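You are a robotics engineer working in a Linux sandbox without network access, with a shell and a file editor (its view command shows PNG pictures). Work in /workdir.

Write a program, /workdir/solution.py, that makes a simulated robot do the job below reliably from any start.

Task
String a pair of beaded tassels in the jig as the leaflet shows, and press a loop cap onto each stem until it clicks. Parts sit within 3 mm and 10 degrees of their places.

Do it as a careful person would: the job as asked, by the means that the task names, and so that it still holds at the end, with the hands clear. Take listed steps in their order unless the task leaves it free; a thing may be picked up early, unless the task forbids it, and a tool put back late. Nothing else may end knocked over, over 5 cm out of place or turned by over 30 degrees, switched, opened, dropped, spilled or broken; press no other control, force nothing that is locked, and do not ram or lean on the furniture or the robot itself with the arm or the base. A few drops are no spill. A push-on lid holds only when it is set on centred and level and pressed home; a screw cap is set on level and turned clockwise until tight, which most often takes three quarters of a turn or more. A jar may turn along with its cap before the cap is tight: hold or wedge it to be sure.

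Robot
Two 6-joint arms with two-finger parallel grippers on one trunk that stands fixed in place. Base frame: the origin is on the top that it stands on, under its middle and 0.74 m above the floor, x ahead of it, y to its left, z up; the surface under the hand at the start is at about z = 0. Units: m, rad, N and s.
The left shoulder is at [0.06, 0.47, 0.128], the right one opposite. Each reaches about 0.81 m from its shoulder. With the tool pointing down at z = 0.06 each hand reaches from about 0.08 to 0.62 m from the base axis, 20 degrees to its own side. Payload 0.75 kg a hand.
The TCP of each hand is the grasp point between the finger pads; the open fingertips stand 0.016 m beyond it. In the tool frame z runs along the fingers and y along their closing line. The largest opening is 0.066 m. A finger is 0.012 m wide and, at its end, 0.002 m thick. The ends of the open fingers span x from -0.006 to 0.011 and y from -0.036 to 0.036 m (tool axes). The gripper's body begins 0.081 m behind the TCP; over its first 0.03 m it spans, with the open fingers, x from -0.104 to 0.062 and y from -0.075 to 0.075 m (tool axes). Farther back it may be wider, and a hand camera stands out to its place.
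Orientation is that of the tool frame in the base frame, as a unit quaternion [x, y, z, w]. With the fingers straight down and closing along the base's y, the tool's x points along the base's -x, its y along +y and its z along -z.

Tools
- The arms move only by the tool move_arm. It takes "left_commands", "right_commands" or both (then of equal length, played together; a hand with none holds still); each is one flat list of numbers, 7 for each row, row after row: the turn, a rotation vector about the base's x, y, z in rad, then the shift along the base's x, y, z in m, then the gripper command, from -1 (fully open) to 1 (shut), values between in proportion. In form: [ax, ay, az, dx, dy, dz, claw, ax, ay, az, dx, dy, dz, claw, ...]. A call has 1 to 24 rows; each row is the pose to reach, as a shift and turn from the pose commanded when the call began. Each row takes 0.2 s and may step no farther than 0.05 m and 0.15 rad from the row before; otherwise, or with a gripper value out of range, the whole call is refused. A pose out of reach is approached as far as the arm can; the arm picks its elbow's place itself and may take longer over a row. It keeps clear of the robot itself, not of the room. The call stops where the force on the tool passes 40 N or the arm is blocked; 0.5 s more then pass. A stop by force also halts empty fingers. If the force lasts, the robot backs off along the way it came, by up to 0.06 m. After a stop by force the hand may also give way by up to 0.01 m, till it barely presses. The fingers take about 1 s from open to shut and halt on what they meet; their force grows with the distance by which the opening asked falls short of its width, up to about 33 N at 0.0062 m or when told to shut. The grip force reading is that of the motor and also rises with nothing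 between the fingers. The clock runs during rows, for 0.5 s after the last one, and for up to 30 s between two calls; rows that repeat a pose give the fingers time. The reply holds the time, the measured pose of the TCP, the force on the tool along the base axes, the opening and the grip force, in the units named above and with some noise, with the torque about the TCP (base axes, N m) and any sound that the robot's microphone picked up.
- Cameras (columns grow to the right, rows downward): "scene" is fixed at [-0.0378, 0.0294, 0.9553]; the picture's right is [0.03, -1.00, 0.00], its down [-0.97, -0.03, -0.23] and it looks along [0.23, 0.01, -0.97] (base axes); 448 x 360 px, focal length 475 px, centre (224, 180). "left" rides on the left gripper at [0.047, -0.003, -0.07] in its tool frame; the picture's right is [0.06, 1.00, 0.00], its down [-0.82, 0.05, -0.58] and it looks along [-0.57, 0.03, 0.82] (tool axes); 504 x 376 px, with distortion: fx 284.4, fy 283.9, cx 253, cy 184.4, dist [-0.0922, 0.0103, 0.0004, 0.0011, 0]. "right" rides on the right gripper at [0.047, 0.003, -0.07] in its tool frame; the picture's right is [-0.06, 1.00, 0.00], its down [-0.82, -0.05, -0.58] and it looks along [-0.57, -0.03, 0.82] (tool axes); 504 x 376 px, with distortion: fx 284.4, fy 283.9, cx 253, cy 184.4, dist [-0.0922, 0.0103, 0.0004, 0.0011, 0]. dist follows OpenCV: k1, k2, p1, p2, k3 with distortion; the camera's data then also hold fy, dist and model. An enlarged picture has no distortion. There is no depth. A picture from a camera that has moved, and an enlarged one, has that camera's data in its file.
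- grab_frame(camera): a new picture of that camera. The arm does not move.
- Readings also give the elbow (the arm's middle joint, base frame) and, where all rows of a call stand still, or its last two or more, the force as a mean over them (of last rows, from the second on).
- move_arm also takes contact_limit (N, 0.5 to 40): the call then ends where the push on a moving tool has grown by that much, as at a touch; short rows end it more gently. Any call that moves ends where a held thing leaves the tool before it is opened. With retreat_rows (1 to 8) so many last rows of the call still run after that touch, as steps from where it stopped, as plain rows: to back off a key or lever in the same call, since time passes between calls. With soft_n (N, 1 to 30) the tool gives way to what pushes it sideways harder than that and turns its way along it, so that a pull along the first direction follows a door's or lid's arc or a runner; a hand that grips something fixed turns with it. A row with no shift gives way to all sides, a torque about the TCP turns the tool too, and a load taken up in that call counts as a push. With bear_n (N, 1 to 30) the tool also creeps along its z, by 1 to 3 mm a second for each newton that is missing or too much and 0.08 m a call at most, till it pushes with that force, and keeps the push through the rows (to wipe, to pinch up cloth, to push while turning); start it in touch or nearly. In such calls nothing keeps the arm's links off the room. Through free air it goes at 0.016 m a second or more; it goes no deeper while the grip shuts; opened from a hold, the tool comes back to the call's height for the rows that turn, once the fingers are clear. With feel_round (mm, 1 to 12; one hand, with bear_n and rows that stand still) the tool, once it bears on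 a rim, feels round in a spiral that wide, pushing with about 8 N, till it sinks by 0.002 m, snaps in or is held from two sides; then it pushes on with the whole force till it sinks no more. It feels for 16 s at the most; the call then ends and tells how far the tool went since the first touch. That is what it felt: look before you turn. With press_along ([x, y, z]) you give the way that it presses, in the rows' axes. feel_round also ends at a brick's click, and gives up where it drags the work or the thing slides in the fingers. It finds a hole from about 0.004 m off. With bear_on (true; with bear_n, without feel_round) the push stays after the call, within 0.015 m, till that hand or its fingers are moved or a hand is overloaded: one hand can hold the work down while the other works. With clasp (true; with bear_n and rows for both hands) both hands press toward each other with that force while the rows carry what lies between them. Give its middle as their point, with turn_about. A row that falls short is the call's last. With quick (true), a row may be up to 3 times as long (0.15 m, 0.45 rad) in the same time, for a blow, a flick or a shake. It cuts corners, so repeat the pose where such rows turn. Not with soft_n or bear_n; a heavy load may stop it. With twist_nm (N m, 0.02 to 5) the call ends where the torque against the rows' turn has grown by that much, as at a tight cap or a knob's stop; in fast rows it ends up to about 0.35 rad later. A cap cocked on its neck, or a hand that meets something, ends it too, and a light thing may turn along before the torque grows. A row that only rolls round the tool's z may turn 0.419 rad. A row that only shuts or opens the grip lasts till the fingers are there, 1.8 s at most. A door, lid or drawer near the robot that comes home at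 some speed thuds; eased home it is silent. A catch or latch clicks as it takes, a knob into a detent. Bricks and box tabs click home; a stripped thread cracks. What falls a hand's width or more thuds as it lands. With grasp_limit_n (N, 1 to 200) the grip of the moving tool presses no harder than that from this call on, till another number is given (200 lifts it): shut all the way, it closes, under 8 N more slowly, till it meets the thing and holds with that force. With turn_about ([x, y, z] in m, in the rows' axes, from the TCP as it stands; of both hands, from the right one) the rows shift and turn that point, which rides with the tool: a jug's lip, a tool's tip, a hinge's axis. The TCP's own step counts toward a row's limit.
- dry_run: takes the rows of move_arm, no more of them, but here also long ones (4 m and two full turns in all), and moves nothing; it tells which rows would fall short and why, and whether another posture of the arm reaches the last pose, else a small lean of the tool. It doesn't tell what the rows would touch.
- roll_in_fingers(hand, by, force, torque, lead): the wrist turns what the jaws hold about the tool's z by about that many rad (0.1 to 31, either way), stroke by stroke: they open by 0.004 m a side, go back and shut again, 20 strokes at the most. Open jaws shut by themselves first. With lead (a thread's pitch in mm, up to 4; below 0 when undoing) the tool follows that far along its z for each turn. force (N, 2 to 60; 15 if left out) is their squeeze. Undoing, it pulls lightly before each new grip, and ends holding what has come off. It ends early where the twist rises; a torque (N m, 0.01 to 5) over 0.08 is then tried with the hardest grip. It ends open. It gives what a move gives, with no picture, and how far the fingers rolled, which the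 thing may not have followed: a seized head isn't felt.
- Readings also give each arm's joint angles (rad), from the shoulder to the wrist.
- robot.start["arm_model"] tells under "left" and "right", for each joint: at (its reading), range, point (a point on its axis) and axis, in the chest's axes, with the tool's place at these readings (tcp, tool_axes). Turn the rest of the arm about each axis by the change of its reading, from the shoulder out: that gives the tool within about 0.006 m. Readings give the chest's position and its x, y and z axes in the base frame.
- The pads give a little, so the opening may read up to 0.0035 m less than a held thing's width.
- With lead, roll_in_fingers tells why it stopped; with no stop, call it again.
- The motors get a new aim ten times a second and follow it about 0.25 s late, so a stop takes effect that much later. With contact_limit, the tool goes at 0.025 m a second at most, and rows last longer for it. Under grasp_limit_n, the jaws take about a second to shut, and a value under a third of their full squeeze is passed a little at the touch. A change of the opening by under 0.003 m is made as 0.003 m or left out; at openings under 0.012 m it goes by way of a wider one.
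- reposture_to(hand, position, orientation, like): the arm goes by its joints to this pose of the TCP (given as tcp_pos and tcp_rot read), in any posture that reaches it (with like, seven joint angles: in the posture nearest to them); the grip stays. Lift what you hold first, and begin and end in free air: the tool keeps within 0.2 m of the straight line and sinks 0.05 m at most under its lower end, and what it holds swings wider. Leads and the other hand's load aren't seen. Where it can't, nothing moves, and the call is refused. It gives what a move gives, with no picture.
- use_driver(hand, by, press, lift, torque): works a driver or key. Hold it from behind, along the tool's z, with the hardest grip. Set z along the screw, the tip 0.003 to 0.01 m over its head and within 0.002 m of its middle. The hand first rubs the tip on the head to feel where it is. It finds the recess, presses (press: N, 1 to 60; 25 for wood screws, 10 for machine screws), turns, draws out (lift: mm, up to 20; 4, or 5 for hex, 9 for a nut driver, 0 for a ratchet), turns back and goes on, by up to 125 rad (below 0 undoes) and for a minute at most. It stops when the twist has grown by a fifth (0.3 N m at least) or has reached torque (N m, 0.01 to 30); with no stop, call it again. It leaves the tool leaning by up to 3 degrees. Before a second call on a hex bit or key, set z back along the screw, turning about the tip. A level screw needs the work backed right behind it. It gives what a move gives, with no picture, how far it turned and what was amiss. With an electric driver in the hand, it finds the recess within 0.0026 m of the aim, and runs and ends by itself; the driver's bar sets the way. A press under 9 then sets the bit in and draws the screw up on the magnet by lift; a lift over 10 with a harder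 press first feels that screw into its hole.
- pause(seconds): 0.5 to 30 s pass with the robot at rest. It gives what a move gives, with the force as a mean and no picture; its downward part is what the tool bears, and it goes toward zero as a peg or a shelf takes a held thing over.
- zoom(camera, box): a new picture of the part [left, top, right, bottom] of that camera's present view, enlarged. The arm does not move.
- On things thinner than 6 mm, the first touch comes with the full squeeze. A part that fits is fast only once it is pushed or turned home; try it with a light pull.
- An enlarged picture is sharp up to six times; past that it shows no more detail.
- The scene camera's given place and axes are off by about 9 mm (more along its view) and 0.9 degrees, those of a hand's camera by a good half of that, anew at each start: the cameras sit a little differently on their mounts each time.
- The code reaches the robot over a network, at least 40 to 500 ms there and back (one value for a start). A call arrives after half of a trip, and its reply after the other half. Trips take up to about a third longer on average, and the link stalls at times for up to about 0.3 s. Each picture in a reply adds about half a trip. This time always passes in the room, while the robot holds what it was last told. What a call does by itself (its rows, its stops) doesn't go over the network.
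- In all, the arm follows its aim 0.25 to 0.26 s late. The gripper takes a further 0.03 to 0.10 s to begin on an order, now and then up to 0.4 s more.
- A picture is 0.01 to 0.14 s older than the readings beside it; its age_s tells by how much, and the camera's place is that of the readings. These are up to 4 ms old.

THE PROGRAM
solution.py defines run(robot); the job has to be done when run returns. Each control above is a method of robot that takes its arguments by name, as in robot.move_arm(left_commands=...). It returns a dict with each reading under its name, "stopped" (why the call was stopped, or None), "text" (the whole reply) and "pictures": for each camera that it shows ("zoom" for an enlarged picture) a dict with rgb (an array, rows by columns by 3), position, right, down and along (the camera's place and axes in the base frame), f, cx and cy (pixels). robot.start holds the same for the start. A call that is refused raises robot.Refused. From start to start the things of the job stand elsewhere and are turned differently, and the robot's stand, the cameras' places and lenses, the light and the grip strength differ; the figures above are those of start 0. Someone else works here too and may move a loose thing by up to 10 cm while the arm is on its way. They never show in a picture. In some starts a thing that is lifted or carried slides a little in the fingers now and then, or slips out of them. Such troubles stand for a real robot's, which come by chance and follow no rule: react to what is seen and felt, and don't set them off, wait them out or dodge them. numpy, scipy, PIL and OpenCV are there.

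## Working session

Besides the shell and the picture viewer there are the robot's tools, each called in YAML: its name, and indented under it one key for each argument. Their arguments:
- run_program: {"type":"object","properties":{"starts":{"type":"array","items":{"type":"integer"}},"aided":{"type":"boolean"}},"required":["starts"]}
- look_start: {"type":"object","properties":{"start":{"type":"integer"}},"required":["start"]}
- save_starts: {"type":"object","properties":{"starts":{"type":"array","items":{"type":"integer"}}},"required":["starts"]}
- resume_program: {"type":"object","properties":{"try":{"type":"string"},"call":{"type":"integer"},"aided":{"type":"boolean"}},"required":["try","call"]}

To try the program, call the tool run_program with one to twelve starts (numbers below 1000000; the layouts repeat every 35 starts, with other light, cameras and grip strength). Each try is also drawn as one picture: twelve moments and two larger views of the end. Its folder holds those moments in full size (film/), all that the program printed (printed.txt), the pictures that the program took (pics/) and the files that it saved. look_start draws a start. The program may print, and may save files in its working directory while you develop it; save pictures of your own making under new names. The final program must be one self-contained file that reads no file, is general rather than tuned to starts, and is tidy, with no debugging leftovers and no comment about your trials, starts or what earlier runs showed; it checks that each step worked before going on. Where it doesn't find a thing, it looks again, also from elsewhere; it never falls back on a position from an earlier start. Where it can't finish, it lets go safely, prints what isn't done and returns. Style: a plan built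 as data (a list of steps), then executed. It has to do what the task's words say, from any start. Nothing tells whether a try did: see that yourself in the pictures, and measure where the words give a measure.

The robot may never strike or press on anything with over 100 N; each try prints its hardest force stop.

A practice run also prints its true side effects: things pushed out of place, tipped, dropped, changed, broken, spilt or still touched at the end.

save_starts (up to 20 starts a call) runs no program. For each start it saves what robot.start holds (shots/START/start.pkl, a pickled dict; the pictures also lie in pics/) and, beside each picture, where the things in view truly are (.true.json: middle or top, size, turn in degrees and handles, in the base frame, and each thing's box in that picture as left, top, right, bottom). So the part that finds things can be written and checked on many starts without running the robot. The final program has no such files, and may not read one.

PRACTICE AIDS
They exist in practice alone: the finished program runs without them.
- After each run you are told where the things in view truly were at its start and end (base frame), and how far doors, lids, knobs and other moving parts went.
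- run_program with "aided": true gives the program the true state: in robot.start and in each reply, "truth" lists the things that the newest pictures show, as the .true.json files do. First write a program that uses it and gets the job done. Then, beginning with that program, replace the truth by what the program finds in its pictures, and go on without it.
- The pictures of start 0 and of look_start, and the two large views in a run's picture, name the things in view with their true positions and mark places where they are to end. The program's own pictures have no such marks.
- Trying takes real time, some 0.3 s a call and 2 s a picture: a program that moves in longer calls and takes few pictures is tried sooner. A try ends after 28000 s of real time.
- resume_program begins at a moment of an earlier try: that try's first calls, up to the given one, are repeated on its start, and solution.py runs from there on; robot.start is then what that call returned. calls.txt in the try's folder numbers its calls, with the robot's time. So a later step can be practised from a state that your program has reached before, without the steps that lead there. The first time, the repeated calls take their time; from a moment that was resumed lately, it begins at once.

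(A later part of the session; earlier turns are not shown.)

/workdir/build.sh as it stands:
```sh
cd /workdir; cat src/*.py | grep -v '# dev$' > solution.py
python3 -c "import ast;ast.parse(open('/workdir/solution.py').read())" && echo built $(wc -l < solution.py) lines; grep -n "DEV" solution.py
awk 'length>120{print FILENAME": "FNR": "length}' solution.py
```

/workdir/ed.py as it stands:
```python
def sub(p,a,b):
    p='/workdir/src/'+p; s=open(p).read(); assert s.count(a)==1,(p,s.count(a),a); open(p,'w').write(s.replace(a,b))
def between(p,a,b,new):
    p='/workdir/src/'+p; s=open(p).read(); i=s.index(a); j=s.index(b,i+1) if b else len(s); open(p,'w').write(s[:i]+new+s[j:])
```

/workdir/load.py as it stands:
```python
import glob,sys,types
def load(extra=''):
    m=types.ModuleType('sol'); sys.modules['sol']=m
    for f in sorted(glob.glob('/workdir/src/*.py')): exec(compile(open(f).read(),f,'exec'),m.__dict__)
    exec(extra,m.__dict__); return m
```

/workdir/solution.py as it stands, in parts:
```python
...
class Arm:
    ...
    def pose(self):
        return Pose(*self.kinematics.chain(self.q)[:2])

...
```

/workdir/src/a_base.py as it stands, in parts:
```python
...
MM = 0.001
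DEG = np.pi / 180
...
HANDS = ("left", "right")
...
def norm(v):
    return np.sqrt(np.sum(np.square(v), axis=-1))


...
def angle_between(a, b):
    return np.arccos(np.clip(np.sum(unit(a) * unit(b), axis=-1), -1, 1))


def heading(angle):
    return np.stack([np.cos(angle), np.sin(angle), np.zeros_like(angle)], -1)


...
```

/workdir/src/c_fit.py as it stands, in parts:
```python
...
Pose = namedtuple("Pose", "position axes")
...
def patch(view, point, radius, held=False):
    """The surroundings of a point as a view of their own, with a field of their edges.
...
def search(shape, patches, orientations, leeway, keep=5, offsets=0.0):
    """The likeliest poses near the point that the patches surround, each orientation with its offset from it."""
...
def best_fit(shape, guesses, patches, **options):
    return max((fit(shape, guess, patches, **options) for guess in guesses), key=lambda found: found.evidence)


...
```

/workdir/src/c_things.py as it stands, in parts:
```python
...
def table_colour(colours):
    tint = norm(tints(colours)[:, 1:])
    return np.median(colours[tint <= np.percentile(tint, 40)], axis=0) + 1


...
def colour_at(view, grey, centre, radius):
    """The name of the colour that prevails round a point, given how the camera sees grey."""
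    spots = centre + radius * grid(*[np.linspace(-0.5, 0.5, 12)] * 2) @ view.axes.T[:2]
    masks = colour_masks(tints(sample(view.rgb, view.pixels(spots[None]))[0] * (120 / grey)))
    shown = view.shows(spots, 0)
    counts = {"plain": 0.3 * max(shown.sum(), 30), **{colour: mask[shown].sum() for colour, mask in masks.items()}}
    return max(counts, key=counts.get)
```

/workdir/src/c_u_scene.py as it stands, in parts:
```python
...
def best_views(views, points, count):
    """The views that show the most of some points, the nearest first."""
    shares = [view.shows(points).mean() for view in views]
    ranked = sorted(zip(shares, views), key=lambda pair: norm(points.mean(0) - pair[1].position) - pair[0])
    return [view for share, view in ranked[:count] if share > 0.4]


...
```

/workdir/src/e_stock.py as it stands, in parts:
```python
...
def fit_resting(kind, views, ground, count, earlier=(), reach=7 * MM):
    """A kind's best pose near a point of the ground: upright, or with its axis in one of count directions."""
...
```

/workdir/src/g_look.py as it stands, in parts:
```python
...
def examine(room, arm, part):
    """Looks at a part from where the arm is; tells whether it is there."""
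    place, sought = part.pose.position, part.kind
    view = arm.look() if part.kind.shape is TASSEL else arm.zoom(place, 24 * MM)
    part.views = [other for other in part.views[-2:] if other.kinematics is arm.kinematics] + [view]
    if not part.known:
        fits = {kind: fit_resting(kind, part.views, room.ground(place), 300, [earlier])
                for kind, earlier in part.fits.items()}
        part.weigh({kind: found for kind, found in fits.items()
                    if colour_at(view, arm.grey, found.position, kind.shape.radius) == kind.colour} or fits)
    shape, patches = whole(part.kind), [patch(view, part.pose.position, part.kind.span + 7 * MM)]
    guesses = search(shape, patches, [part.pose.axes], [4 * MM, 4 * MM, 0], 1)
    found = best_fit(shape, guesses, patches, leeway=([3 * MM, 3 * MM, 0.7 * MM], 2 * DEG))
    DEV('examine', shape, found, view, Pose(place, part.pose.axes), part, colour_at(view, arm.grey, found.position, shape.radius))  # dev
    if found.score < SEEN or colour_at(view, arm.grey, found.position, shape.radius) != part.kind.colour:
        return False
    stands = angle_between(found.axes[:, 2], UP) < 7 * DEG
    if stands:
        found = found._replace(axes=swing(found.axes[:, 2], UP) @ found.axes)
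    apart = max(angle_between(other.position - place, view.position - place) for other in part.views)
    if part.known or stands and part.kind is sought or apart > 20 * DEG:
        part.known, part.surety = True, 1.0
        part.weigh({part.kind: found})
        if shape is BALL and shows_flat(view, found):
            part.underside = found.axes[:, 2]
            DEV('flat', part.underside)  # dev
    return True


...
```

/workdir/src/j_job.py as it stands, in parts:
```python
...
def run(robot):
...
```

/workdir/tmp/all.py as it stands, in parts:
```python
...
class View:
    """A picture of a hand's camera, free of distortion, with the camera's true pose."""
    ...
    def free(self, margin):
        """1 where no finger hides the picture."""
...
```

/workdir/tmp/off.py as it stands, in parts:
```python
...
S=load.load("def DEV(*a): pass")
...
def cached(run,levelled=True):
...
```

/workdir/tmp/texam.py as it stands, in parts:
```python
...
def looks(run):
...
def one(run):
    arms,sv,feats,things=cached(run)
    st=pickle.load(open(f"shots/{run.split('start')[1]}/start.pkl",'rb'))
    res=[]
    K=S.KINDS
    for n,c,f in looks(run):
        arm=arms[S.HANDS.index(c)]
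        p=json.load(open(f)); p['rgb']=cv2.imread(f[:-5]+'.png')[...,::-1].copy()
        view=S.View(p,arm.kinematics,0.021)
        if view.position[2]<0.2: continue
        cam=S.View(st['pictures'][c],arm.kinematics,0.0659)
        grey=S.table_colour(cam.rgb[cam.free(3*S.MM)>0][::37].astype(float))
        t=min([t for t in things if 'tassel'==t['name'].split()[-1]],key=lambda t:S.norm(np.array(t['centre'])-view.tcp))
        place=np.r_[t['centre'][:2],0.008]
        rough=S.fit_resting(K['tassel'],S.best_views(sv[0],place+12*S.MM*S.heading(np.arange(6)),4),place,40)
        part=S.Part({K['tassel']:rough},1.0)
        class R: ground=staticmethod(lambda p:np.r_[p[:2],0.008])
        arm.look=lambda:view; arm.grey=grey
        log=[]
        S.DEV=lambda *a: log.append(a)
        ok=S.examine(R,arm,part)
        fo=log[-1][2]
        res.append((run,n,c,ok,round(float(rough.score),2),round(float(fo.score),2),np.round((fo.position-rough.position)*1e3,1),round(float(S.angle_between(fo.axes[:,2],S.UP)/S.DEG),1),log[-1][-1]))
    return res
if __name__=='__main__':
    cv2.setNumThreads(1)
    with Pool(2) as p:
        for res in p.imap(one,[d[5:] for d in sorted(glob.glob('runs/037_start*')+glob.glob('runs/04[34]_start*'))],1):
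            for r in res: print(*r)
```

```bash
cd /workdir; cat src/h_skills.py; cat src/j_job.py
```

```text
# ---------------------------------------------------------------- picking up and putting down

GRIP_FORCE, PRISING_FORCE, PAD_GIVE = 28, 26, 1.6 * MM
BETWEEN_ARMS = 0.2 * X
Pick = namedtuple("Pick", "arm grasp direct cost")


def choose_pick(room, stem, part, detours):
    """The best way to take a part: by either arm, perhaps brushing other beads, perhaps only to set it down anew."""
    beads = [other for other in room.parts if other.kind.shape is not TASSEL]
    looker = next((arm for arm in room.arms if part.views and part.views[-1].kinematics is arm.kinematics), stem.arm)
    ways = [(4 * (arm is not looker) + 20 * brushing + 14 * (1 + detours) * (not direct), arm, brushing, direct)
            for arm in room.arms for brushing in (False, True) for direct in (True, False)]
    best = Pick(looker, None, False, np.inf)
    for penalty, arm, brushing, direct in sorted(ways, key=lambda way: way[0])[:None if part.known else 2]:
        if best.cost < penalty + 5:
            break
        costs = ((PITCHES - np.clip(PITCHES, *LEANS)) / (20 * DEG)) ** 2
        if direct:
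            costs = pitch_costs(room.obstacles(arm, [stem, part]), part.kind, stem.stations(part.kind))
        near = arm.pose().axes if part.views and arm is looker else None
        grasp = best_grasp(room.obstacles(arm, [part] + beads * brushing), part, costs, near)
        if grasp and grasp.cost + penalty < best.cost:
            best = Pick(arm, grasp, direct, grasp.cost + penalty)
    DEV('pick', part, best)  # dev
    return best


def is_above(arm, grasp):
    here = arm.pose()
    off = arm.miss(shifted(grasp.tool, grasp.way), PAD_SPOTS[1])
    return norm(off[:2]) < 10 * MM and abs(off[2]) < 15 * MM and norm(turn_of(here.axes @ grasp.tool.axes.T)) < 20 * DEG


def descend(arm, tool, way):
    """Brings the open fingers to a pose along a way, and exactly so at its end."""
    arm.settle(shifted(tool, way - 13 * MM * unit(way)), PAD_SPOTS[1], [2 * MM, 2 * MM, 5 * MM], tries=2)
    sag = arm.sag
    arm.settle(tool, PAD_SPOTS[1], [1.5 * MM, 1.5 * MM, MM], 0.15, 3)
    if arm.support > TOUCH:
        arm.sag = sag
        arm.lift(MM, 0.15)


def prise(arm, twist):
    """Rolls the held bead off a pin, bearing on it so that the board stays down."""
    here, foot, depth = arm.pose(), leading_end(arm.load[0], within(arm.pose(), arm.load[1])), 6 * MM
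    for share in np.r_[0, np.linspace(0, 1, 8)]:
        arm.glide(shifted(rolled(here, foot, share * twist), -UP * depth), 0.3)
        depth = min(depth + 0.25 * MM * (PRISING_FORCE - arm.support), 18 * MM)


def feels_like(kind, opening):
    """Tells whether shut jaws stand as wide as a kind is, and no nearer to the width of another of its colour."""
    misfits = {other: abs(other.width - PAD_GIVE - opening) for other in KINDS.values() if other.colour == kind.colour}
    return opening > 0.6 * MM and misfits[kind] == min(misfits.values()) < 3 * MM


def grip(room, arm, part, grasp):
    """Takes a part from above it and lifts it; tells whether the jaws found it."""
    kind, arm.jaws = part.kind, grasp.jaws
    descend(arm, grasp.tool, grasp.way)
    DEV('grasp', arm, grasp)  # dev
    arm.set_jaws(0, grasp_limit_n=GRIP_FORCE)
    DEV('shut', arm)  # dev
    if feels_like(kind, arm.opening):
        room.parts.remove(part)
        arm.load = kind, within(inverse(arm.pose()), Pose(part.pose.position, part.pose.axes))
        if arm.load[1].axes[:, 2] @ grasp.held.axes[:, 2] < 0:
            arm.load = kind, Pose(arm.load[1].position, arm.load[1].axes @ about(0, np.pi))
        if part.prising().any():
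            prise(arm, part.prising())
    else:
        arm.set_jaws(grasp.jaws)
        part.views, part.known, part.failures = [], False, part.failures + 1
    arm.lift(norm(grasp.way), 0.4)
    return arm.load is not None


def put_down(room, arm, near):
    """Sets the load on a free spot of the table."""
    goal = resting_place(arm, room.obstacles(arm), near)
    travel(room, arm, shifted(goal, UP * APPROACH))
    descend(arm, goal, UP * APPROACH)
    kind, held = arm.load
    part, arm.load = Part({kind: Fit(*within(arm.pose(), held), 1, 1)}, 1.0), None
    part.underside = -part.pose.axes[:, 2] * (kind.shape is BALL)
    room.parts.append(part)
    arm.set_jaws(max(kind.width + 10 * MM, 16 * MM))
    arm.lift(APPROACH)
    DEV('put down', kind.name, part.pose.position * 1e3, angle_between(part.pose.axes[:, 2], UP) / DEG)  # dev


def empty_hands(room):
    for arm in room.arms:
        if arm.is_holding():
            put_down(room, arm, arm.pose().position)
        arm.load = None


def fetch(room, stem, kind):
    """Gets a part of a kind into a hand that can string it, and returns that arm."""
    empty_hands(room)
    detours = 0
    for _ in range(24):
        part = room.likeliest(kind, stem.arm)
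        if (room.stale or part is None) and room.fruitless < len(SURVEY_VARIANTS):
            take_stock(room)
            continue
        if part is None:
            break
        part.assume(kind)
        part.underside = part.underside * (detours < 2 and part.failures < 3)
        arm, grasp, direct, _ = choose_pick(room, stem, part, detours)
        if part.known and grasp is None:
            part.views, part.known, part.failures = [], False, part.failures + 3
        elif part.known and is_above(arm, grasp):
            if grip(room, arm, part, grasp):
                if direct:
                    room.fruitless = 0
                    return arm
                examine_load(arm)
                put_down(room, arm, BETWEEN_ARMS)
                detours += 1
        else:
            if grasp and (part.known or not part.views):
                arm.jaws, goal = grasp.jaws, shifted(grasp.tool, grasp.way)
            else:
                arm = arm if part.views else min(room.arms, key=lambda arm: -arm.side * part.pose.position[1])
                shunned = part.views[-1].position if part.views else None
                goal = viewpoint(arm, room.obstacles(arm), part.pose.position, shunned)
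            travel(room, arm, goal)
            if not examine(room, arm, part):
                room.parts.remove(part)
                room.blanks.append(part.pose.position)
                room.stale = part.surety > 0.7 and part.failures < 3 and not room.fruitless
    raise Trouble(f"no {kind.name} could be found and taken")


# ---------------------------------------------------------------- stringing

# How far each try at threading aims aside: across the jaws' closing line and along it.
NUDGES = np.array([(0, 0), (0, 0), (-1, 0), (1, 0), (0, 1), (0, -1)]) * 1.6 * MM


def upright(arm, place):
    """The tool's pose, nearest to the present one, that has the held part upright at a place."""
    held, tool = arm.load[1], arm.pose().axes
    tool = swing(tool @ held.axes[:, 2], UP) @ tool
    return Pose(place - tool @ held.position, tool)


def load_stations(arm, stem):
    return stem.stations(arm.load[0], max(6 * MM, overhang(*arm.load) + 3 * MM))


def bring(room, arm, stem):
    """Carries the load near its target, and measures both."""
    examine_load(arm)
    kind, held = arm.load
    places = load_stations(arm, stem)
    tools = within(Pose(places[0], about(2, YAWS)), inverse(held))
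    costs = deliveries(room.obstacles(arm, [stem]), kind, pick_row(held, None), places)[0]
    costs += 0.15 * np.sum(np.square(arm.kinematics.posture(*tools) - arm.q), 1)
    hover = cheapest(tools, costs, f"no way to string the {kind.name} as it is held")
    if kind.shape is TASSEL:
        stem.place(np.r_[locate(room, arm, hover, SOCKET, stem.socket)[:2], JIG_SIZE[2]])
    else:
        stem.tip = locate(room, arm, hover, rod(min(stem.bare() - 2 * MM, 12 * MM)), stem.tip)


def is_astray(arm, place, lag):
    """Tells whether the load is seen tilted, or its leading end beside or above the place where it should be."""
    examine_load(arm)
    kind, pose = arm.load[0], within(arm.pose(), arm.load[1])
    off = leading_end(kind, pose) - place
    aside = norm(off[:2]) > (6 if kind.shape is TASSEL else 4) * MM
    return aside or off[2] > lag or angle_between(pose.axes[:, 2], UP) > 14 * DEG


def thread(room, arm, stem, nudge):
    """Lowers the load over the stem, or into the socket; if it meets a rim instead, lifts it again and says no."""
    travel(room, arm, upright(arm, load_stations(arm, stem)[0] + UP * 7 * MM), 0.5)
    examine_load(arm)
    (above, below), along = load_stations(arm, stem), unit(arm.pose().axes[:, 1] * [1, 1, 0])
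    hover, end = upright(arm, above + nudge @ [np.cross(UP, along), along]), leading_end(*arm.load)
    arm.settle(hover, end, [0.7 * MM, 0.7 * MM, 1.8 * MM], 0.15, 6)
    DEV('hover', arm, hover, end)  # dev
    first = HOVER + 9 * MM
    depths = np.unique(np.clip([0, 24 * MM, np.inf], first, max(above[2] - below[2], first)))
    for depth in depths:
        goal, lag = shifted(hover, -UP * depth), (5.3 if depth == first else 8) * MM
        halt = arm.glide(goal, 0.1)
        DEV('down', arm, goal, end)  # dev
        arm.check_load()
        blocked = halt or arm.miss(goal, end)[2] > lag
        if blocked or depth in depths[[0, -1]] and is_astray(arm, goal.position + goal.axes @ end, lag):
            arm.follow(arm.line(shifted(hover, UP * 14 * MM)), 0.3)
            return False
    return True


def withdraw(arm, stem, opening):
    """Opens the fingers and lifts them clear of a stem."""
    arm.load = None
    arm.set_jaws(opening)
    arm.lift(max(stem.tip[2] + 30 * MM - arm.pose().position[2], 30 * MM), 0.6)


def string(room, stem, kind):
    """Puts a tassel into its socket or a part onto its stem, and sees it in its place."""
    arm = fetch(room, stem, kind)
    for nudge in NUDGES:
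        bring(room, arm, stem)
        if thread(room, arm, stem, nudge):
            withdraw(arm, stem, max(kind.width + 10 * MM, 16 * MM))
            if not confirm(room, arm, stem, kind, GLIMPSED):
                raise Trouble(f"the {kind.name} does not show in its place")
            return
    raise Trouble(f"the {kind.name} does not go on")


def confirm(room, arm, stem, kind, least):
    """Counts a part as strung unless it is not to be seen in its place."""
    stem.strung.append(kind)
    found = None
    try:
        found = find_topmost(room, arm, stem, least)
        DEV('done', arm, stem)  # dev
    finally:
        placed = found is not None or kind.shape is CAP and room.has_clicked(stem)
        if not placed:
            stem.strung.pop()
            room.stale = True
    return placed


# ---------------------------------------------------------------- the job

Step = namedtuple("Step", "action kind stem words")
STRINGING = ["tassel", "bell cap", "silk ball", "stone spacer", "drum bead", "stone spacer", "pearl"]
# Each step of the leaflet is done on both stems before the next; the arm that ends one begins the next.
PLAN = [Step(string, KINDS[name], stem, f"set the {name} in place")
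        for n, name in enumerate(STRINGING) for stem in ((1, 0) if n % 2 else (0, 1))]
PLAN += [Step(action, KINDS["loop cap"], stem, words) for stem in (1, 0)
         for action, words in ((string, "set the loop cap on"), (fasten, "turn the loop and press the cap home"))]


def get_bearings(arms):
    """Surveys the table, calibrates the arms on what they saw, and maps the room."""
    models, views = [arm.kinematics for arm in arms], []
    for variant in range(len(SURVEY_VARIANTS)):
        try:
            views += survey(arms, variant)
            features, agreeing = calibrate(models, views)
            DEV('cal', agreeing)  # dev
            if min(agreeing) < 100:
                raise Trouble("too little shows in several pictures at once")
            motion = level(models, views)
            return Room(arms, views, features @ turn(motion[:3]).T + motion[3:])
        except MISHAPS as trouble:
            print(f"Looking again: {trouble}.")
    raise Trouble("the table could not be made out")


def recover(room, stem, kind):
    """Frees the hands after a mishap; tells whether the part has got to its place all the same."""
    placed = False
    for arm in room.arms:
        if is_parked(arm):
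            continue
        arm.set_jaws(arm.jaws)
        at_stem = norm((arm.pose().position - stem.tip)[:2]) < 25 * MM
        rise = stem.tip[2] + (30 * MM if at_stem else 0) - arm.pose().position[2]
        if arm.is_holding():
            arm.lift(max(rise, APPROACH), 0.3)
            put_down(room, arm, arm.pose().position)
            continue
        lost, arm.load = arm.load is not None, None
        arm.set_jaws(max(arm.opening, 18 * MM, (kind.width + 10 * MM) * at_stem))
        arm.lift(max(rise, APPROACH))
        placed = lost and at_stem and confirm(room, arm, stem, kind, SEEN)
        room.stale |= lost and not placed
    return placed


def carry_out(room, step):
    """Does a step, with some more tries after mishaps; tells whether it is done."""
    stem, room.fruitless = room.stems[step.stem], 0
    for _ in range(7):
        try:
            step.action(room, stem, step.kind)
            return True
        except MISHAPS as trouble:
            print(f"Trouble on the {stem.arm.hand} stem: {trouble}.")
            DEV('TROUBLE', trouble)  # dev
        for _ in range(3):
            with contextlib.suppress(*MISHAPS):
                if recover(room, stem, step.kind):
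                    return True
                break
    return False


def execute(room, plan):
    """Does the steps in their order, leaving a stem alone once one of its steps has failed; gives those not done."""
    undone = []
    for step in plan:
        DEV('STEP', room, step)  # dev
        if any(failed.stem == step.stem for failed in undone) or not carry_out(room, step):
            undone.append(step)
    with contextlib.suppress(*MISHAPS):
        empty_hands(room)
    for arm in room.arms:
        with contextlib.suppress(*MISHAPS):
            park(room, arm)
    return undone


def run(robot):
    try:
        room = get_bearings([Arm(robot, hand) for hand in HANDS])
    except Trouble as trouble:
        print(f"Nothing is done: {trouble}.")
        return
    undone = execute(room, PLAN)
    for step in undone:
        print(f"Not done on the {HANDS[step.stem]} stem: {step.words}.")
    if not undone:
        print("Both tassels are strung and both caps have clicked.")
```

```bash
cd /workdir; sed -n 1,200p src/c_things.py | sed -n 1,121p; cat tmp/off.py
```

```text
# ---------------------------------------------------------------- the things

def bore(z, depth=1.2):
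    """The rims of the countersunk hole in a top face."""
    return [circle(3.1, z, 0, 0.15), circle(1.9, z - depth, -15, 0.6)]


def bead(profile, edges):
    """A shape with two like ends, from its upper half."""
    return Shape([revolved(profile + [(r, -z) for r, z in profile])], edges + [upturned(e) for e in edges])


def wire(edges, thickness):
    """Both sides of a wire that runs along some edges."""
    return [edges + np.eye(11)[10] * side * thickness / 2 * MM for side in (-1, 1)]


def standing(ring, z):
    """A flat ring set up in the plane of x and z, without the part that is sunk in its holder."""
    ring = ring[:, [0, 2, 1, 3, 5, 4, 6, 8, 7, 9, 10]]
    return ring[ring[:, 2] > 0.8 * ring[:, 2].min()] + np.eye(11)[2] * z


def rod(length):
    """The end of a stem, with its origin at the tip, which counts more than its sides."""
    end = revolved(arc(1.2, 1.2, -90, 90, -1.2))
    return Shape([np.vstack([end, end - UP * length]), end, end], spacing=0.4 * MM)


def block(size, edges=()):
    """A box with its origin in the middle of its top."""
    corners = np.array([(1, 1, 0), (-1, 1, 0), (-1, -1, 0), (1, -1, 0)]) * size / 2
    rim = [[*(a + (b - a) * share), *unit(b - a), *UP, 0, 0]
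           for a, b in zip(corners, np.roll(corners, 1, 0)) for share in np.linspace(0.05, 0.95, 25)]
    return Shape([np.vstack([corners, corners - UP * size[2]])], [np.array(rim), *edges], 8 * MM)


BOARD_SIZE, PIN_PITCH, PIN_TOP = np.array([164, 164, 8]) * MM, 56 * MM, 15 * MM
JIG_SIZE, SOCKET_OFFSET = np.array([170, 70, 40]) * MM, 50 * MM
LEAFLET_SIZE = np.array([0.3, 0.42, 0.31])
TASSEL_LENGTH, SOCKET_DEPTH, CAP_DEPTH, LOOP_HEIGHT = 164 * MM, 26 * MM, 7.4 * MM, 11.4 * MM

BOARD = block(BOARD_SIZE)
JIG = block(JIG_SIZE, [circle(radius, 1.5, 0, 0, 24, x) for radius in (14.4, 17.2) for x in (-50, 50)])
SOCKET = Shape([], [circle(radius, 1.5, 0, 0, 48) for radius in (14.4, 17.2)])
TASSEL = Shape([revolved([(13, -31), (11.5, 10)]), revolved([(8.8, 17), (11.3, 24.4), (10, 31.2)]),
                revolved([(1.2, 43), (1.2, 132.2), (0.6, 133)])], [circle(10, 31.2, 20, 0)], 2 * MM)
TASSEL_OUTLINE = Shape([revolved([(13, -31), (12.4, 0), (11.55, 24.4), (10.25, 31.2)])])
BELL = Shape([revolved([(12.8, -7.3), (12.6, -3.8), (12.1, -0.9), (11.3, 1.6), (10.1, 3.8), (8.6, 5.7), (6, 7.8)])],
             [*bore(7.8, 1.5), upturned(circle(12.8, 5.7, 45, 0.72, 32)), upturned(circle(1.9, -6, 0, 0.7))])
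BALL = bead(arc(13, 13, 0, 61.5), bore(11.4))
SPACER = bead([(9.6, 0), (8.9, 3.9), (3.1, 4.6)], bore(4.6) + [circle(8.9, 3.9, 50, -0.3, 32)])
DRUM = bead([(10.2, 6), (7, 11)], bore(11) + [circle(7, 11, 25, -0.1, 24), *wire(circle(10, 6, 80, 0.1, 24), 1)])
PEARL = bead(arc(8.5, 8.5, 0, 55.5), bore(7) + [circle(4.8, 7, 15, 0.1)])
CAP = Shape([revolved([(6.1, -7), (6.4, -6.5), (6.4, 3.8), (4, 7)])],
            [circle(4, 7, 20, 0.1), upturned(circle(6.2, 7, 45, 0.72, 24)), upturned(circle(2.5, 7, 0, 0.2))])
LOOPED_CAP = Shape(CAP.bodies, [CAP.edges, *wire(standing(circle(4.1, count=24), LOOP_HEIGHT), 1.8)])

# width: across the jaws; hold: how far up its axis it is gripped; foot: how far its lower face lies under
# its origin; rise: how much it adds to the string; span: how far it reaches from its origin.
Kind = namedtuple("Kind", "name colour shape width hold foot rise span two_ended")
KINDS = {name: Kind(name, colour, shape, *np.multiply(sizes, MM), two_ended)
         for name, colour, shape, sizes, two_ended in [
             ("tassel", "pink", TASSEL, (2.4, 87, 31, 62.2, 133), False),
             ("bell cap", "brass", BELL, (25, -3, 8, 15.8, 15), False),
             ("silk ball", "pink", BALL, (26, 0, 11.3, 22.6, 13), True),
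             ("stone spacer", "plain", SPACER, (18.5, 0, 4.5, 9, 10), True),
             ("drum bead", "green", DRUM, (20.5, 0, 11, 22, 13), True),
             ("pearl", "plain", PEARL, (17, 0, 7, 14, 9), True),
             ("loop cap", "brass", CAP, (12.8, 0, 7, 0, 17), False),
             ("spare bead", "other", BALL, (26, 0, 11.5, 23, 13), True)]}


def shows_flat(view, ball):
    """Tells whether a view shows the rim of a silk ball's flat underside on the end that a pose has up."""
    spokes = heading(np.arange(192) * 2 * np.pi / 192)[:, None] * np.arange(4.9, 7.45, 0.1)[:, None] * MM
    pixels = view.pixels(ball.position + (spokes + UP * KINDS["silk ball"].foot) @ ball.axes.T)
    tones = np.log(sample(np.float32(view.rgb).mean(2), pixels) + 25).reshape(16, 12, -1).mean(1)
    tones = ndimage.uniform_filter1d(tones, 3)
    steps = tones[:, 12:-6] - tones[:, 6:-12] - (tones[:, 18:] - tones[:, :-18]) / 3
    facing = angle_between(ball.axes[:, 2], view.position - ball.position) < 35 * DEG
    return facing and np.median(np.abs(steps), 0).max() > 0.022


def tints(rgb):
    """Lightness, red over green and green over blue, as logarithms."""
    r, g, b = np.moveaxis(np.log(rgb + np.float32(4)), -1, 0)
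    return np.stack([(r + g + b) / 3 - np.log(124), r - g, g - b], -1)


def colour_masks(tint):
    red, yellow = tint[..., 1], tint[..., 2]
    masks = {"pink": (red > 0.5) & (yellow < -0.1), "green": (red < -0.25) & (yellow > 0),
             "brass": (np.abs(red - 0.2) < 0.25) & (yellow > 0.5)}
    masks["other"] = (np.hypot(red, yellow) > 0.55) & ~np.any(list(masks.values()), 0)
    return masks


def table_colour(colours):
    tint = norm(tints(colours)[:, 1:])
    return np.median(colours[tint <= np.percentile(tint, 40)], axis=0) + 1


def pink_silhouette(view, grey):
    """The same view showing only where it is pink, with fringes and narrow gaps closed."""
    tint, view = tints(view.rgb * (120 / grey)), copy.copy(view)
    pink = np.uint8(cv2.GaussianBlur(tint[..., 1] - tint[..., 2], (0, 0), 1) > 0.28)
    pink = cv2.morphologyEx(pink, cv2.MORPH_CLOSE, cv2.getStructuringElement(cv2.MORPH_ELLIPSE, (21, 21)))
    view.rgb = cv2.GaussianBlur(np.dstack([100 + 50 * pink] * 3), (0, 0), 1.5)
    return view


def colour_at(view, grey, centre, radius):
    """The name of the colour that prevails round a point, given how the camera sees grey."""
    spots = centre + radius * grid(*[np.linspace(-0.5, 0.5, 12)] * 2) @ view.axes.T[:2]
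    masks = colour_masks(tints(sample(view.rgb, view.pixels(spots[None]))[0] * (120 / grey)))
    shown = view.shows(spots, 0)
    counts = {"plain": 0.3 * max(shown.sum(), 30), **{colour: mask[shown].sum() for colour, mask in masks.items()}}
    return max(counts, key=counts.get)
import sys,glob,json,pickle,time
sys.path.insert(0,'/workdir')
import load, numpy as np, cv2
S=load.load("def DEV(*a): pass")
def surveys(run,start):
    st=pickle.load(open(f'shots/{start}/start.pkl','rb'))
    kin={h:S.Kinematics(st,h) for h in S.HANDS}
    files=sorted(glob.glob(f'runs/{run}/pics/*.json'))
    seq=[]
    for f in files:
        n,cam=f.split('/')[-1][:-5].split('_')[:2]
        if f.endswith('true.json'): continue
        seq.append((int(n),cam,f))
    groups=[[]]
    for n,cam,f in seq:
        if n==0: continue
        if cam=='zoom':
            if groups[-1]: groups.append([])
            continue
        groups[-1].append((n,cam,f))
    out=[]
    for g in groups:
        while len(g)>=24:
            vs=[]
            for n,cam,f in g[:24]:
                p=json.load(open(f)); p['rgb']=cv2.imread(f[:-5]+'.png')[...,::-1].copy()
                vs.append((p,kin[cam]))
            out.append(vs); g=g[24:]
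    return st,kin,out
class A: pass
def setup(run,start):
    st,kin,sv=surveys(run,start)
    views=[S.View(p,k,0.0659) for p,k in sv[0]]
    models=[kin[h] for h in S.HANDS]
    feats,ag=S.calibrate(models,views); print('agree',ag)
    motion=S.level(models,views)
    arms=[]
    for h in S.HANDS:
        a=A(); a.kinematics=kin[h]; a.hand=h; a.side=1 if h=='left' else -1; a.snags=[]; a.clicks=[]; arms.append(a)
    room=S.Room(arms,views,feats@S.turn(motion[:3]).T+motion[3:])
    later=[[S.View(p,k,0.0659) for p,k in s] for s in sv[1:]]
    return room,views,later
def listing(room):
    for p in room.parts: print('  ',p.kind.name,np.round(p.pose.position*1e3),'sure %.2f'%p.surety,{k.name:round(f.score,2) for k,f in p.fits.items()})
def cached(run,levelled=True):
    s=int(run.split('start')[1]); st,kin,sv=surveys(run,s)
    before,after,feats=pickle.load(open(f'tmp/cal/{run}.pkl','rb'))
    for h,e in zip(S.HANDS,after if levelled else before): kin[h].errors=e.copy()
    arms=[]
    for h in S.HANDS:
        a=A(); a.kinematics=kin[h]; a.hand=h; a.side=1 if h=='left' else -1; a.snags=[]; a.clicks=[]; arms.append(a)
    things=json.load(open(f'shots/{s}/pics/000_scene.true.json'))['things']
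    return arms,[[S.View(p,k,0.0659) for p,k in v] for v in sv],feats,things
RUNS=[f[8:-4] for f in sorted(glob.glob('tmp/cal/*.pkl'))]
```

```bash
cd /workdir; cat > tmp/texam2.py <<'E'
from off import *
from texam import looks
import os
from multiprocessing import Pool
def one(run):
    arms,sv,feats,things=cached(run)
    st=pickle.load(open(f"shots/{run.split('start')[1]}/start.pkl",'rb'))
    res=[]
    K=S.KINDS; MM=S.MM; DEG=S.DEG
    for n,c,f in looks(run):
        arm=arms[S.HANDS.index(c)]
        p=json.load(open(f)); p['rgb']=cv2.imread(f[:-5]+'.png')[...,::-1].copy()
        view=S.View(p,arm.kinematics,0.021)
        if view.position[2]<0.2: continue
        cam=S.View(st['pictures'][c],arm.kinematics,0.0659)
        grey=S.table_colour(cam.rgb[cam.free(3*S.MM)>0][::37].astype(float))
        t=min([t for t in things if 'tassel'==t['name'].split()[-1]],key=lambda t:S.norm(np.array(t['centre'])-view.tcp))
        place=np.r_[t['centre'][:2],0.008]
        rough=S.fit_resting(K['tassel'],S.best_views(sv[0],place+12*S.MM*S.heading(np.arange(6)),4),place,40)
        if S.colour_at(view,grey,rough.position,13*MM)!='pink': continue
        shape=S.TASSEL
        patches=[S.patch(view,rough.position,K['tassel'].span+7*MM)]
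        g=S.search(shape,patches,[rough.axes],[4*MM,4*MM,0],1)
        lee=([3*MM,3*MM,0.7*MM],2*DEG)
        row=[]
        up=S.Pose(rough.position,np.eye(3))
        for name,gs,l in [('now',g,lee),('+pose',g+[S.Pose(*rough[:2])],lee),
                        ('+up',g+[S.Pose(*rough[:2]),S.Pose(g[0].position,np.eye(3)),up],lee),
                        ('ring',g+[S.Pose(g[0].position+d,g[0].axes) for d in 1.5*MM*S.heading(np.arange(4)*np.pi/2)],lee),
                        ('tight',g,(lee[0],0.5*DEG))]:
            fo=S.best_fit(shape,gs,patches,leeway=l)
            row.append('%s %.2f %.1f (%s)'%(name,fo.score,S.angle_between(fo.axes[:,2],S.UP)/DEG,' '.join('%.1f'%v for v in (fo.position-rough.position)[:2]*1e3)))
        res.append((run,n,c[0],'rough tilt %.1f'%(S.angle_between(rough.axes[:,2],S.UP)/DEG),' | '.join(row)))
    return res
if __name__=='__main__':
    cv2.setNumThreads(1)
    with Pool(2) as p:
        for res in p.imap(one,[d[5:] for d in sorted(glob.glob('runs/037_start*')+glob.glob('runs/04[34]_start*'))],1):
            for r in res: print(*r)
E
export PYTHONPATH=.:tmp:$PYTHONPATH; time OMP_NUM_THREADS=1 python3 tmp/texam2.py > tmp/texam2.txt; wc -l tmp/texam2.txt; awk '{ if ($8<0.45 || $9>1.0) print }' tmp/texam2.txt; head -5 tmp/texam2.txt
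```

```text
75 tmp/texam2.txt
037_start218 79 r rough tilt 0.4 now 0.48 1.2 (0.1 -0.2) | +pose 0.48 1.2 (0.1 -0.2) | +up 0.48 1.2 (0.1 -0.2) | ring 0.48 1.2 (0.1 -0.2) | tight 0.49 0.1 (-0.2 -0.1)
037_start220 79 r rough tilt 0.4 now 0.36 1.4 (0.3 -0.8) | +pose 0.52 0.1 (-0.1 -0.8) | +up 0.52 0.1 (-0.1 -0.8) | ring 0.52 0.1 (-0.1 -0.8) | tight 0.35 1.0 (0.0 -0.8)
037_start221 228 r rough tilt 0.1 now 0.39 0.9 (2.0 -2.2) | +pose 0.52 0.4 (0.1 0.1) | +up 0.52 0.4 (0.1 0.1) | ring 0.52 0.4 (0.1 0.1) | tight 0.39 0.8 (1.9 -2.3)
043_start222 80 r rough tilt 0.1 now 0.38 1.1 (-0.1 -0.6) | +pose 0.55 0.3 (-0.3 -0.6) | +up 0.55 0.3 (-0.3 -0.6) | ring 0.55 0.3 (-0.3 -0.6) | tight 0.38 0.9 (-0.3 -0.7)
043_start223 50 l rough tilt 0.3 now 0.45 1.1 (-0.1 0.5) | +pose 0.55 0.4 (0.2 0.3) | +up 0.55 0.4 (0.2 0.3) | ring 0.54 0.3 (0.3 0.4) | tight 0.44 1.0 (-0.0 0.4)
043_start228 50 l rough tilt 0.9 now 0.44 1.1 (0.3 -1.5) | +pose 0.51 2.6 (0.4 -0.3) | +up 0.51 0.1 (0.6 -1.5) | ring 0.52 0.2 (0.6 -1.5) | tight 0.44 1.1 (0.4 -1.5)
043_start228 90 r rough tilt 0.4 now 0.51 1.1 (0.2 -0.7) | +pose 0.51 1.1 (0.2 -0.7) | +up 0.51 1.1 (0.2 -0.7) | ring 0.51 1.1 (0.2 -0.7) | tight 0.50 0.2 (-0.5 -0.6)
043_start230 82 r rough tilt 0.6 now 0.57 1.4 (-0.0 0.3) | +pose 0.58 1.2 (-0.2 0.2) | +up 0.58 0.4 (-0.2 0.2) | ring 0.59 0.7 (-0.3 0.2) | tight 0.58 1.1 (-0.0 0.3)
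043_start232 177 r rough tilt 0.5 now 0.37 2.8 (3.4 -0.1) | +pose 0.52 0.5 (0.3 0.1) | +up 0.52 0.5 (0.3 0.1) | ring 0.51 0.6 (1.2 0.0) | tight 0.37 1.1 (3.0 0.1)
044_start235 48 l rough tilt 0.3 now 0.39 0.6 (0.9 1.4) | +pose 0.49 0.3 (-0.4 0.2) | +up 0.49 0.3 (-0.4 0.2) | ring 0.48 0.2 (-0.2 0.3) | tight 0.46 0.4 (0.5 1.0)
044_start238 49 l rough tilt 0.3 now 0.41 1.6 (-0.4 -0.3) | +pose 0.49 0.3 (-0.2 -1.0) | +up 0.49 0.3 (-0.1 -0.9) | ring 0.49 0.3 (-0.2 -1.0) | tight 0.48 0.4 (-0.2 -0.8)
044_start239 50 l rough tilt 0.7 now 0.68 1.4 (-0.8 -0.0) | +pose 0.67 0.9 (-0.9 0.1) | +up 0.67 0.9 (-0.9 0.1) | ring 0.68 2.3 (-1.0 -0.3) | tight 0.68 0.9 (-0.9 0.1)
044_start240 50 l rough tilt 0.6 now 0.40 4.0 (-1.8 -3.4) | +pose 0.42 1.8 (-1.0 0.0) | +up 0.50 0.3 (-0.9 -1.1) | ring 0.42 1.4 (-1.3 -0.8) | tight 0.43 1.2 (-1.1 -1.0)
044_start243 85 r rough tilt 0.1 now 0.40 1.0 (0.3 0.5) | +pose 0.51 0.4 (0.2 0.4) | +up 0.51 0.4 (0.2 0.3) | ring 0.52 0.4 (0.2 0.4) | tight 0.40 0.8 (0.2 0.4)
044_start244 83 r rough tilt 0.5 now 0.70 2.5 (-0.9 0.3) | +pose 0.72 0.5 (-0.8 -0.1) | +up 0.73 0.4 (-0.8 -0.2) | ring 0.72 0.5 (-0.8 -0.1) | tight 0.72 0.8 (-0.8 -0.2)
037_start210 50 l rough tilt 0.2 now 0.45 0.1 (0.6 0.1) | +pose 0.48 0.4 (0.1 -0.3) | +up 0.48 0.4 (0.1 -0.3) | ring 0.48 0.4 (0.1 -0.3) | tight 0.45 0.1 (0.6 0.0)
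037_start210 87 r rough tilt 0.2 now 0.56 0.3 (-0.6 0.2) | +pose 0.56 0.3 (-0.6 0.2) | +up 0.56 0.3 (-0.6 0.2) | ring 0.56 0.4 (-0.6 0.3) | tight 0.55 0.3 (-0.6 0.2)
037_start211 50 l rough tilt 0.0 now 0.50 0.5 (0.5 -0.3) | +pose 0.50 0.5 (0.5 -0.3) | +up 0.50 0.5 (0.5 -0.3) | ring 0.51 0.9 (0.8 0.9) | tight 0.49 0.4 (0.5 -0.3)
037_start211 87 r rough tilt 0.4 now 0.49 0.4 (0.5 -0.3) | +pose 0.52 0.6 (-0.0 0.2) | +up 0.52 0.6 (-0.0 0.2) | ring 0.51 0.6 (0.0 0.0) | tight 0.50 0.4 (0.4 -0.3)
037_start212 50 l rough tilt 0.5 now 0.54 0.3 (-0.5 -0.9) | +pose 0.54 0.3 (-0.5 -0.9) | +up 0.55 0.3 (-0.5 -0.9) | ring 0.54 0.3 (-0.5 -0.9) | tight 0.55 0.2 (-0.6 -0.8)
real	1m14.555s
user	2m24.919s
sys	0m0.519s
```

```bash
cd /workdir; cat > tmp/e.py <<'E'
import ed
ed.sub('g_look.py',"guesses = search(shape, patches, [part.pose.axes], [4 * MM, 4 * MM, 0], 1)\n","guesses = search(shape, patches, [part.pose.axes], [4 * MM, 4 * MM, 0], 1) + [Pose(*part.pose[:2])]\n")
E
PYTHONPATH=. python3 tmp/e.py; sh build.sh; cp -r src old/src_048; cp solution.py old/solution_048.py; diff solution.py old/solution_044.py
```

```text
built 2142 lines
1056c1056
< # Upright cylinders (x, y, radius, top): the robot's mast, its shoulders, and the space that it keeps round its feet.
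---
> # Upright cylinders (x, y, radius, top): the robot's mast and the arms' feet.
1058c1058
<                  (0.06, 0.47, 0.116, 0.08), (0.06, -0.47, 0.116, 0.08)]
---
>                  (0.06, 0.47, 0.11, 0.025), (0.06, -0.47, 0.11, 0.025)]
1631c1631
<     guesses = search(shape, patches, [part.pose.axes], [4 * MM, 4 * MM, 0], 1) + [Pose(*part.pose[:2])]
---
>     guesses = search(shape, patches, [part.pose.axes], [4 * MM, 4 * MM, 0], 1)
1846c1846,1848
<         if (room.stale or part is None) and room.fruitless < len(SURVEY_VARIANTS):
---
>         if room.stale or part is None:
>             if room.fruitless >= len(SURVEY_VARIANTS):
>                 break
1849,1850d1850
<         if part is None:
<             break
1875c1875
<                 room.stale = part.surety > 0.7 and part.failures < 3 and not room.fruitless
---
>                 room.stale = part.surety > 0.7 and part.failures < 3
2103c2103
<     stem, room.fruitless = room.stems[step.stem], 0
---
>     stem = room.stems[step.stem]
```

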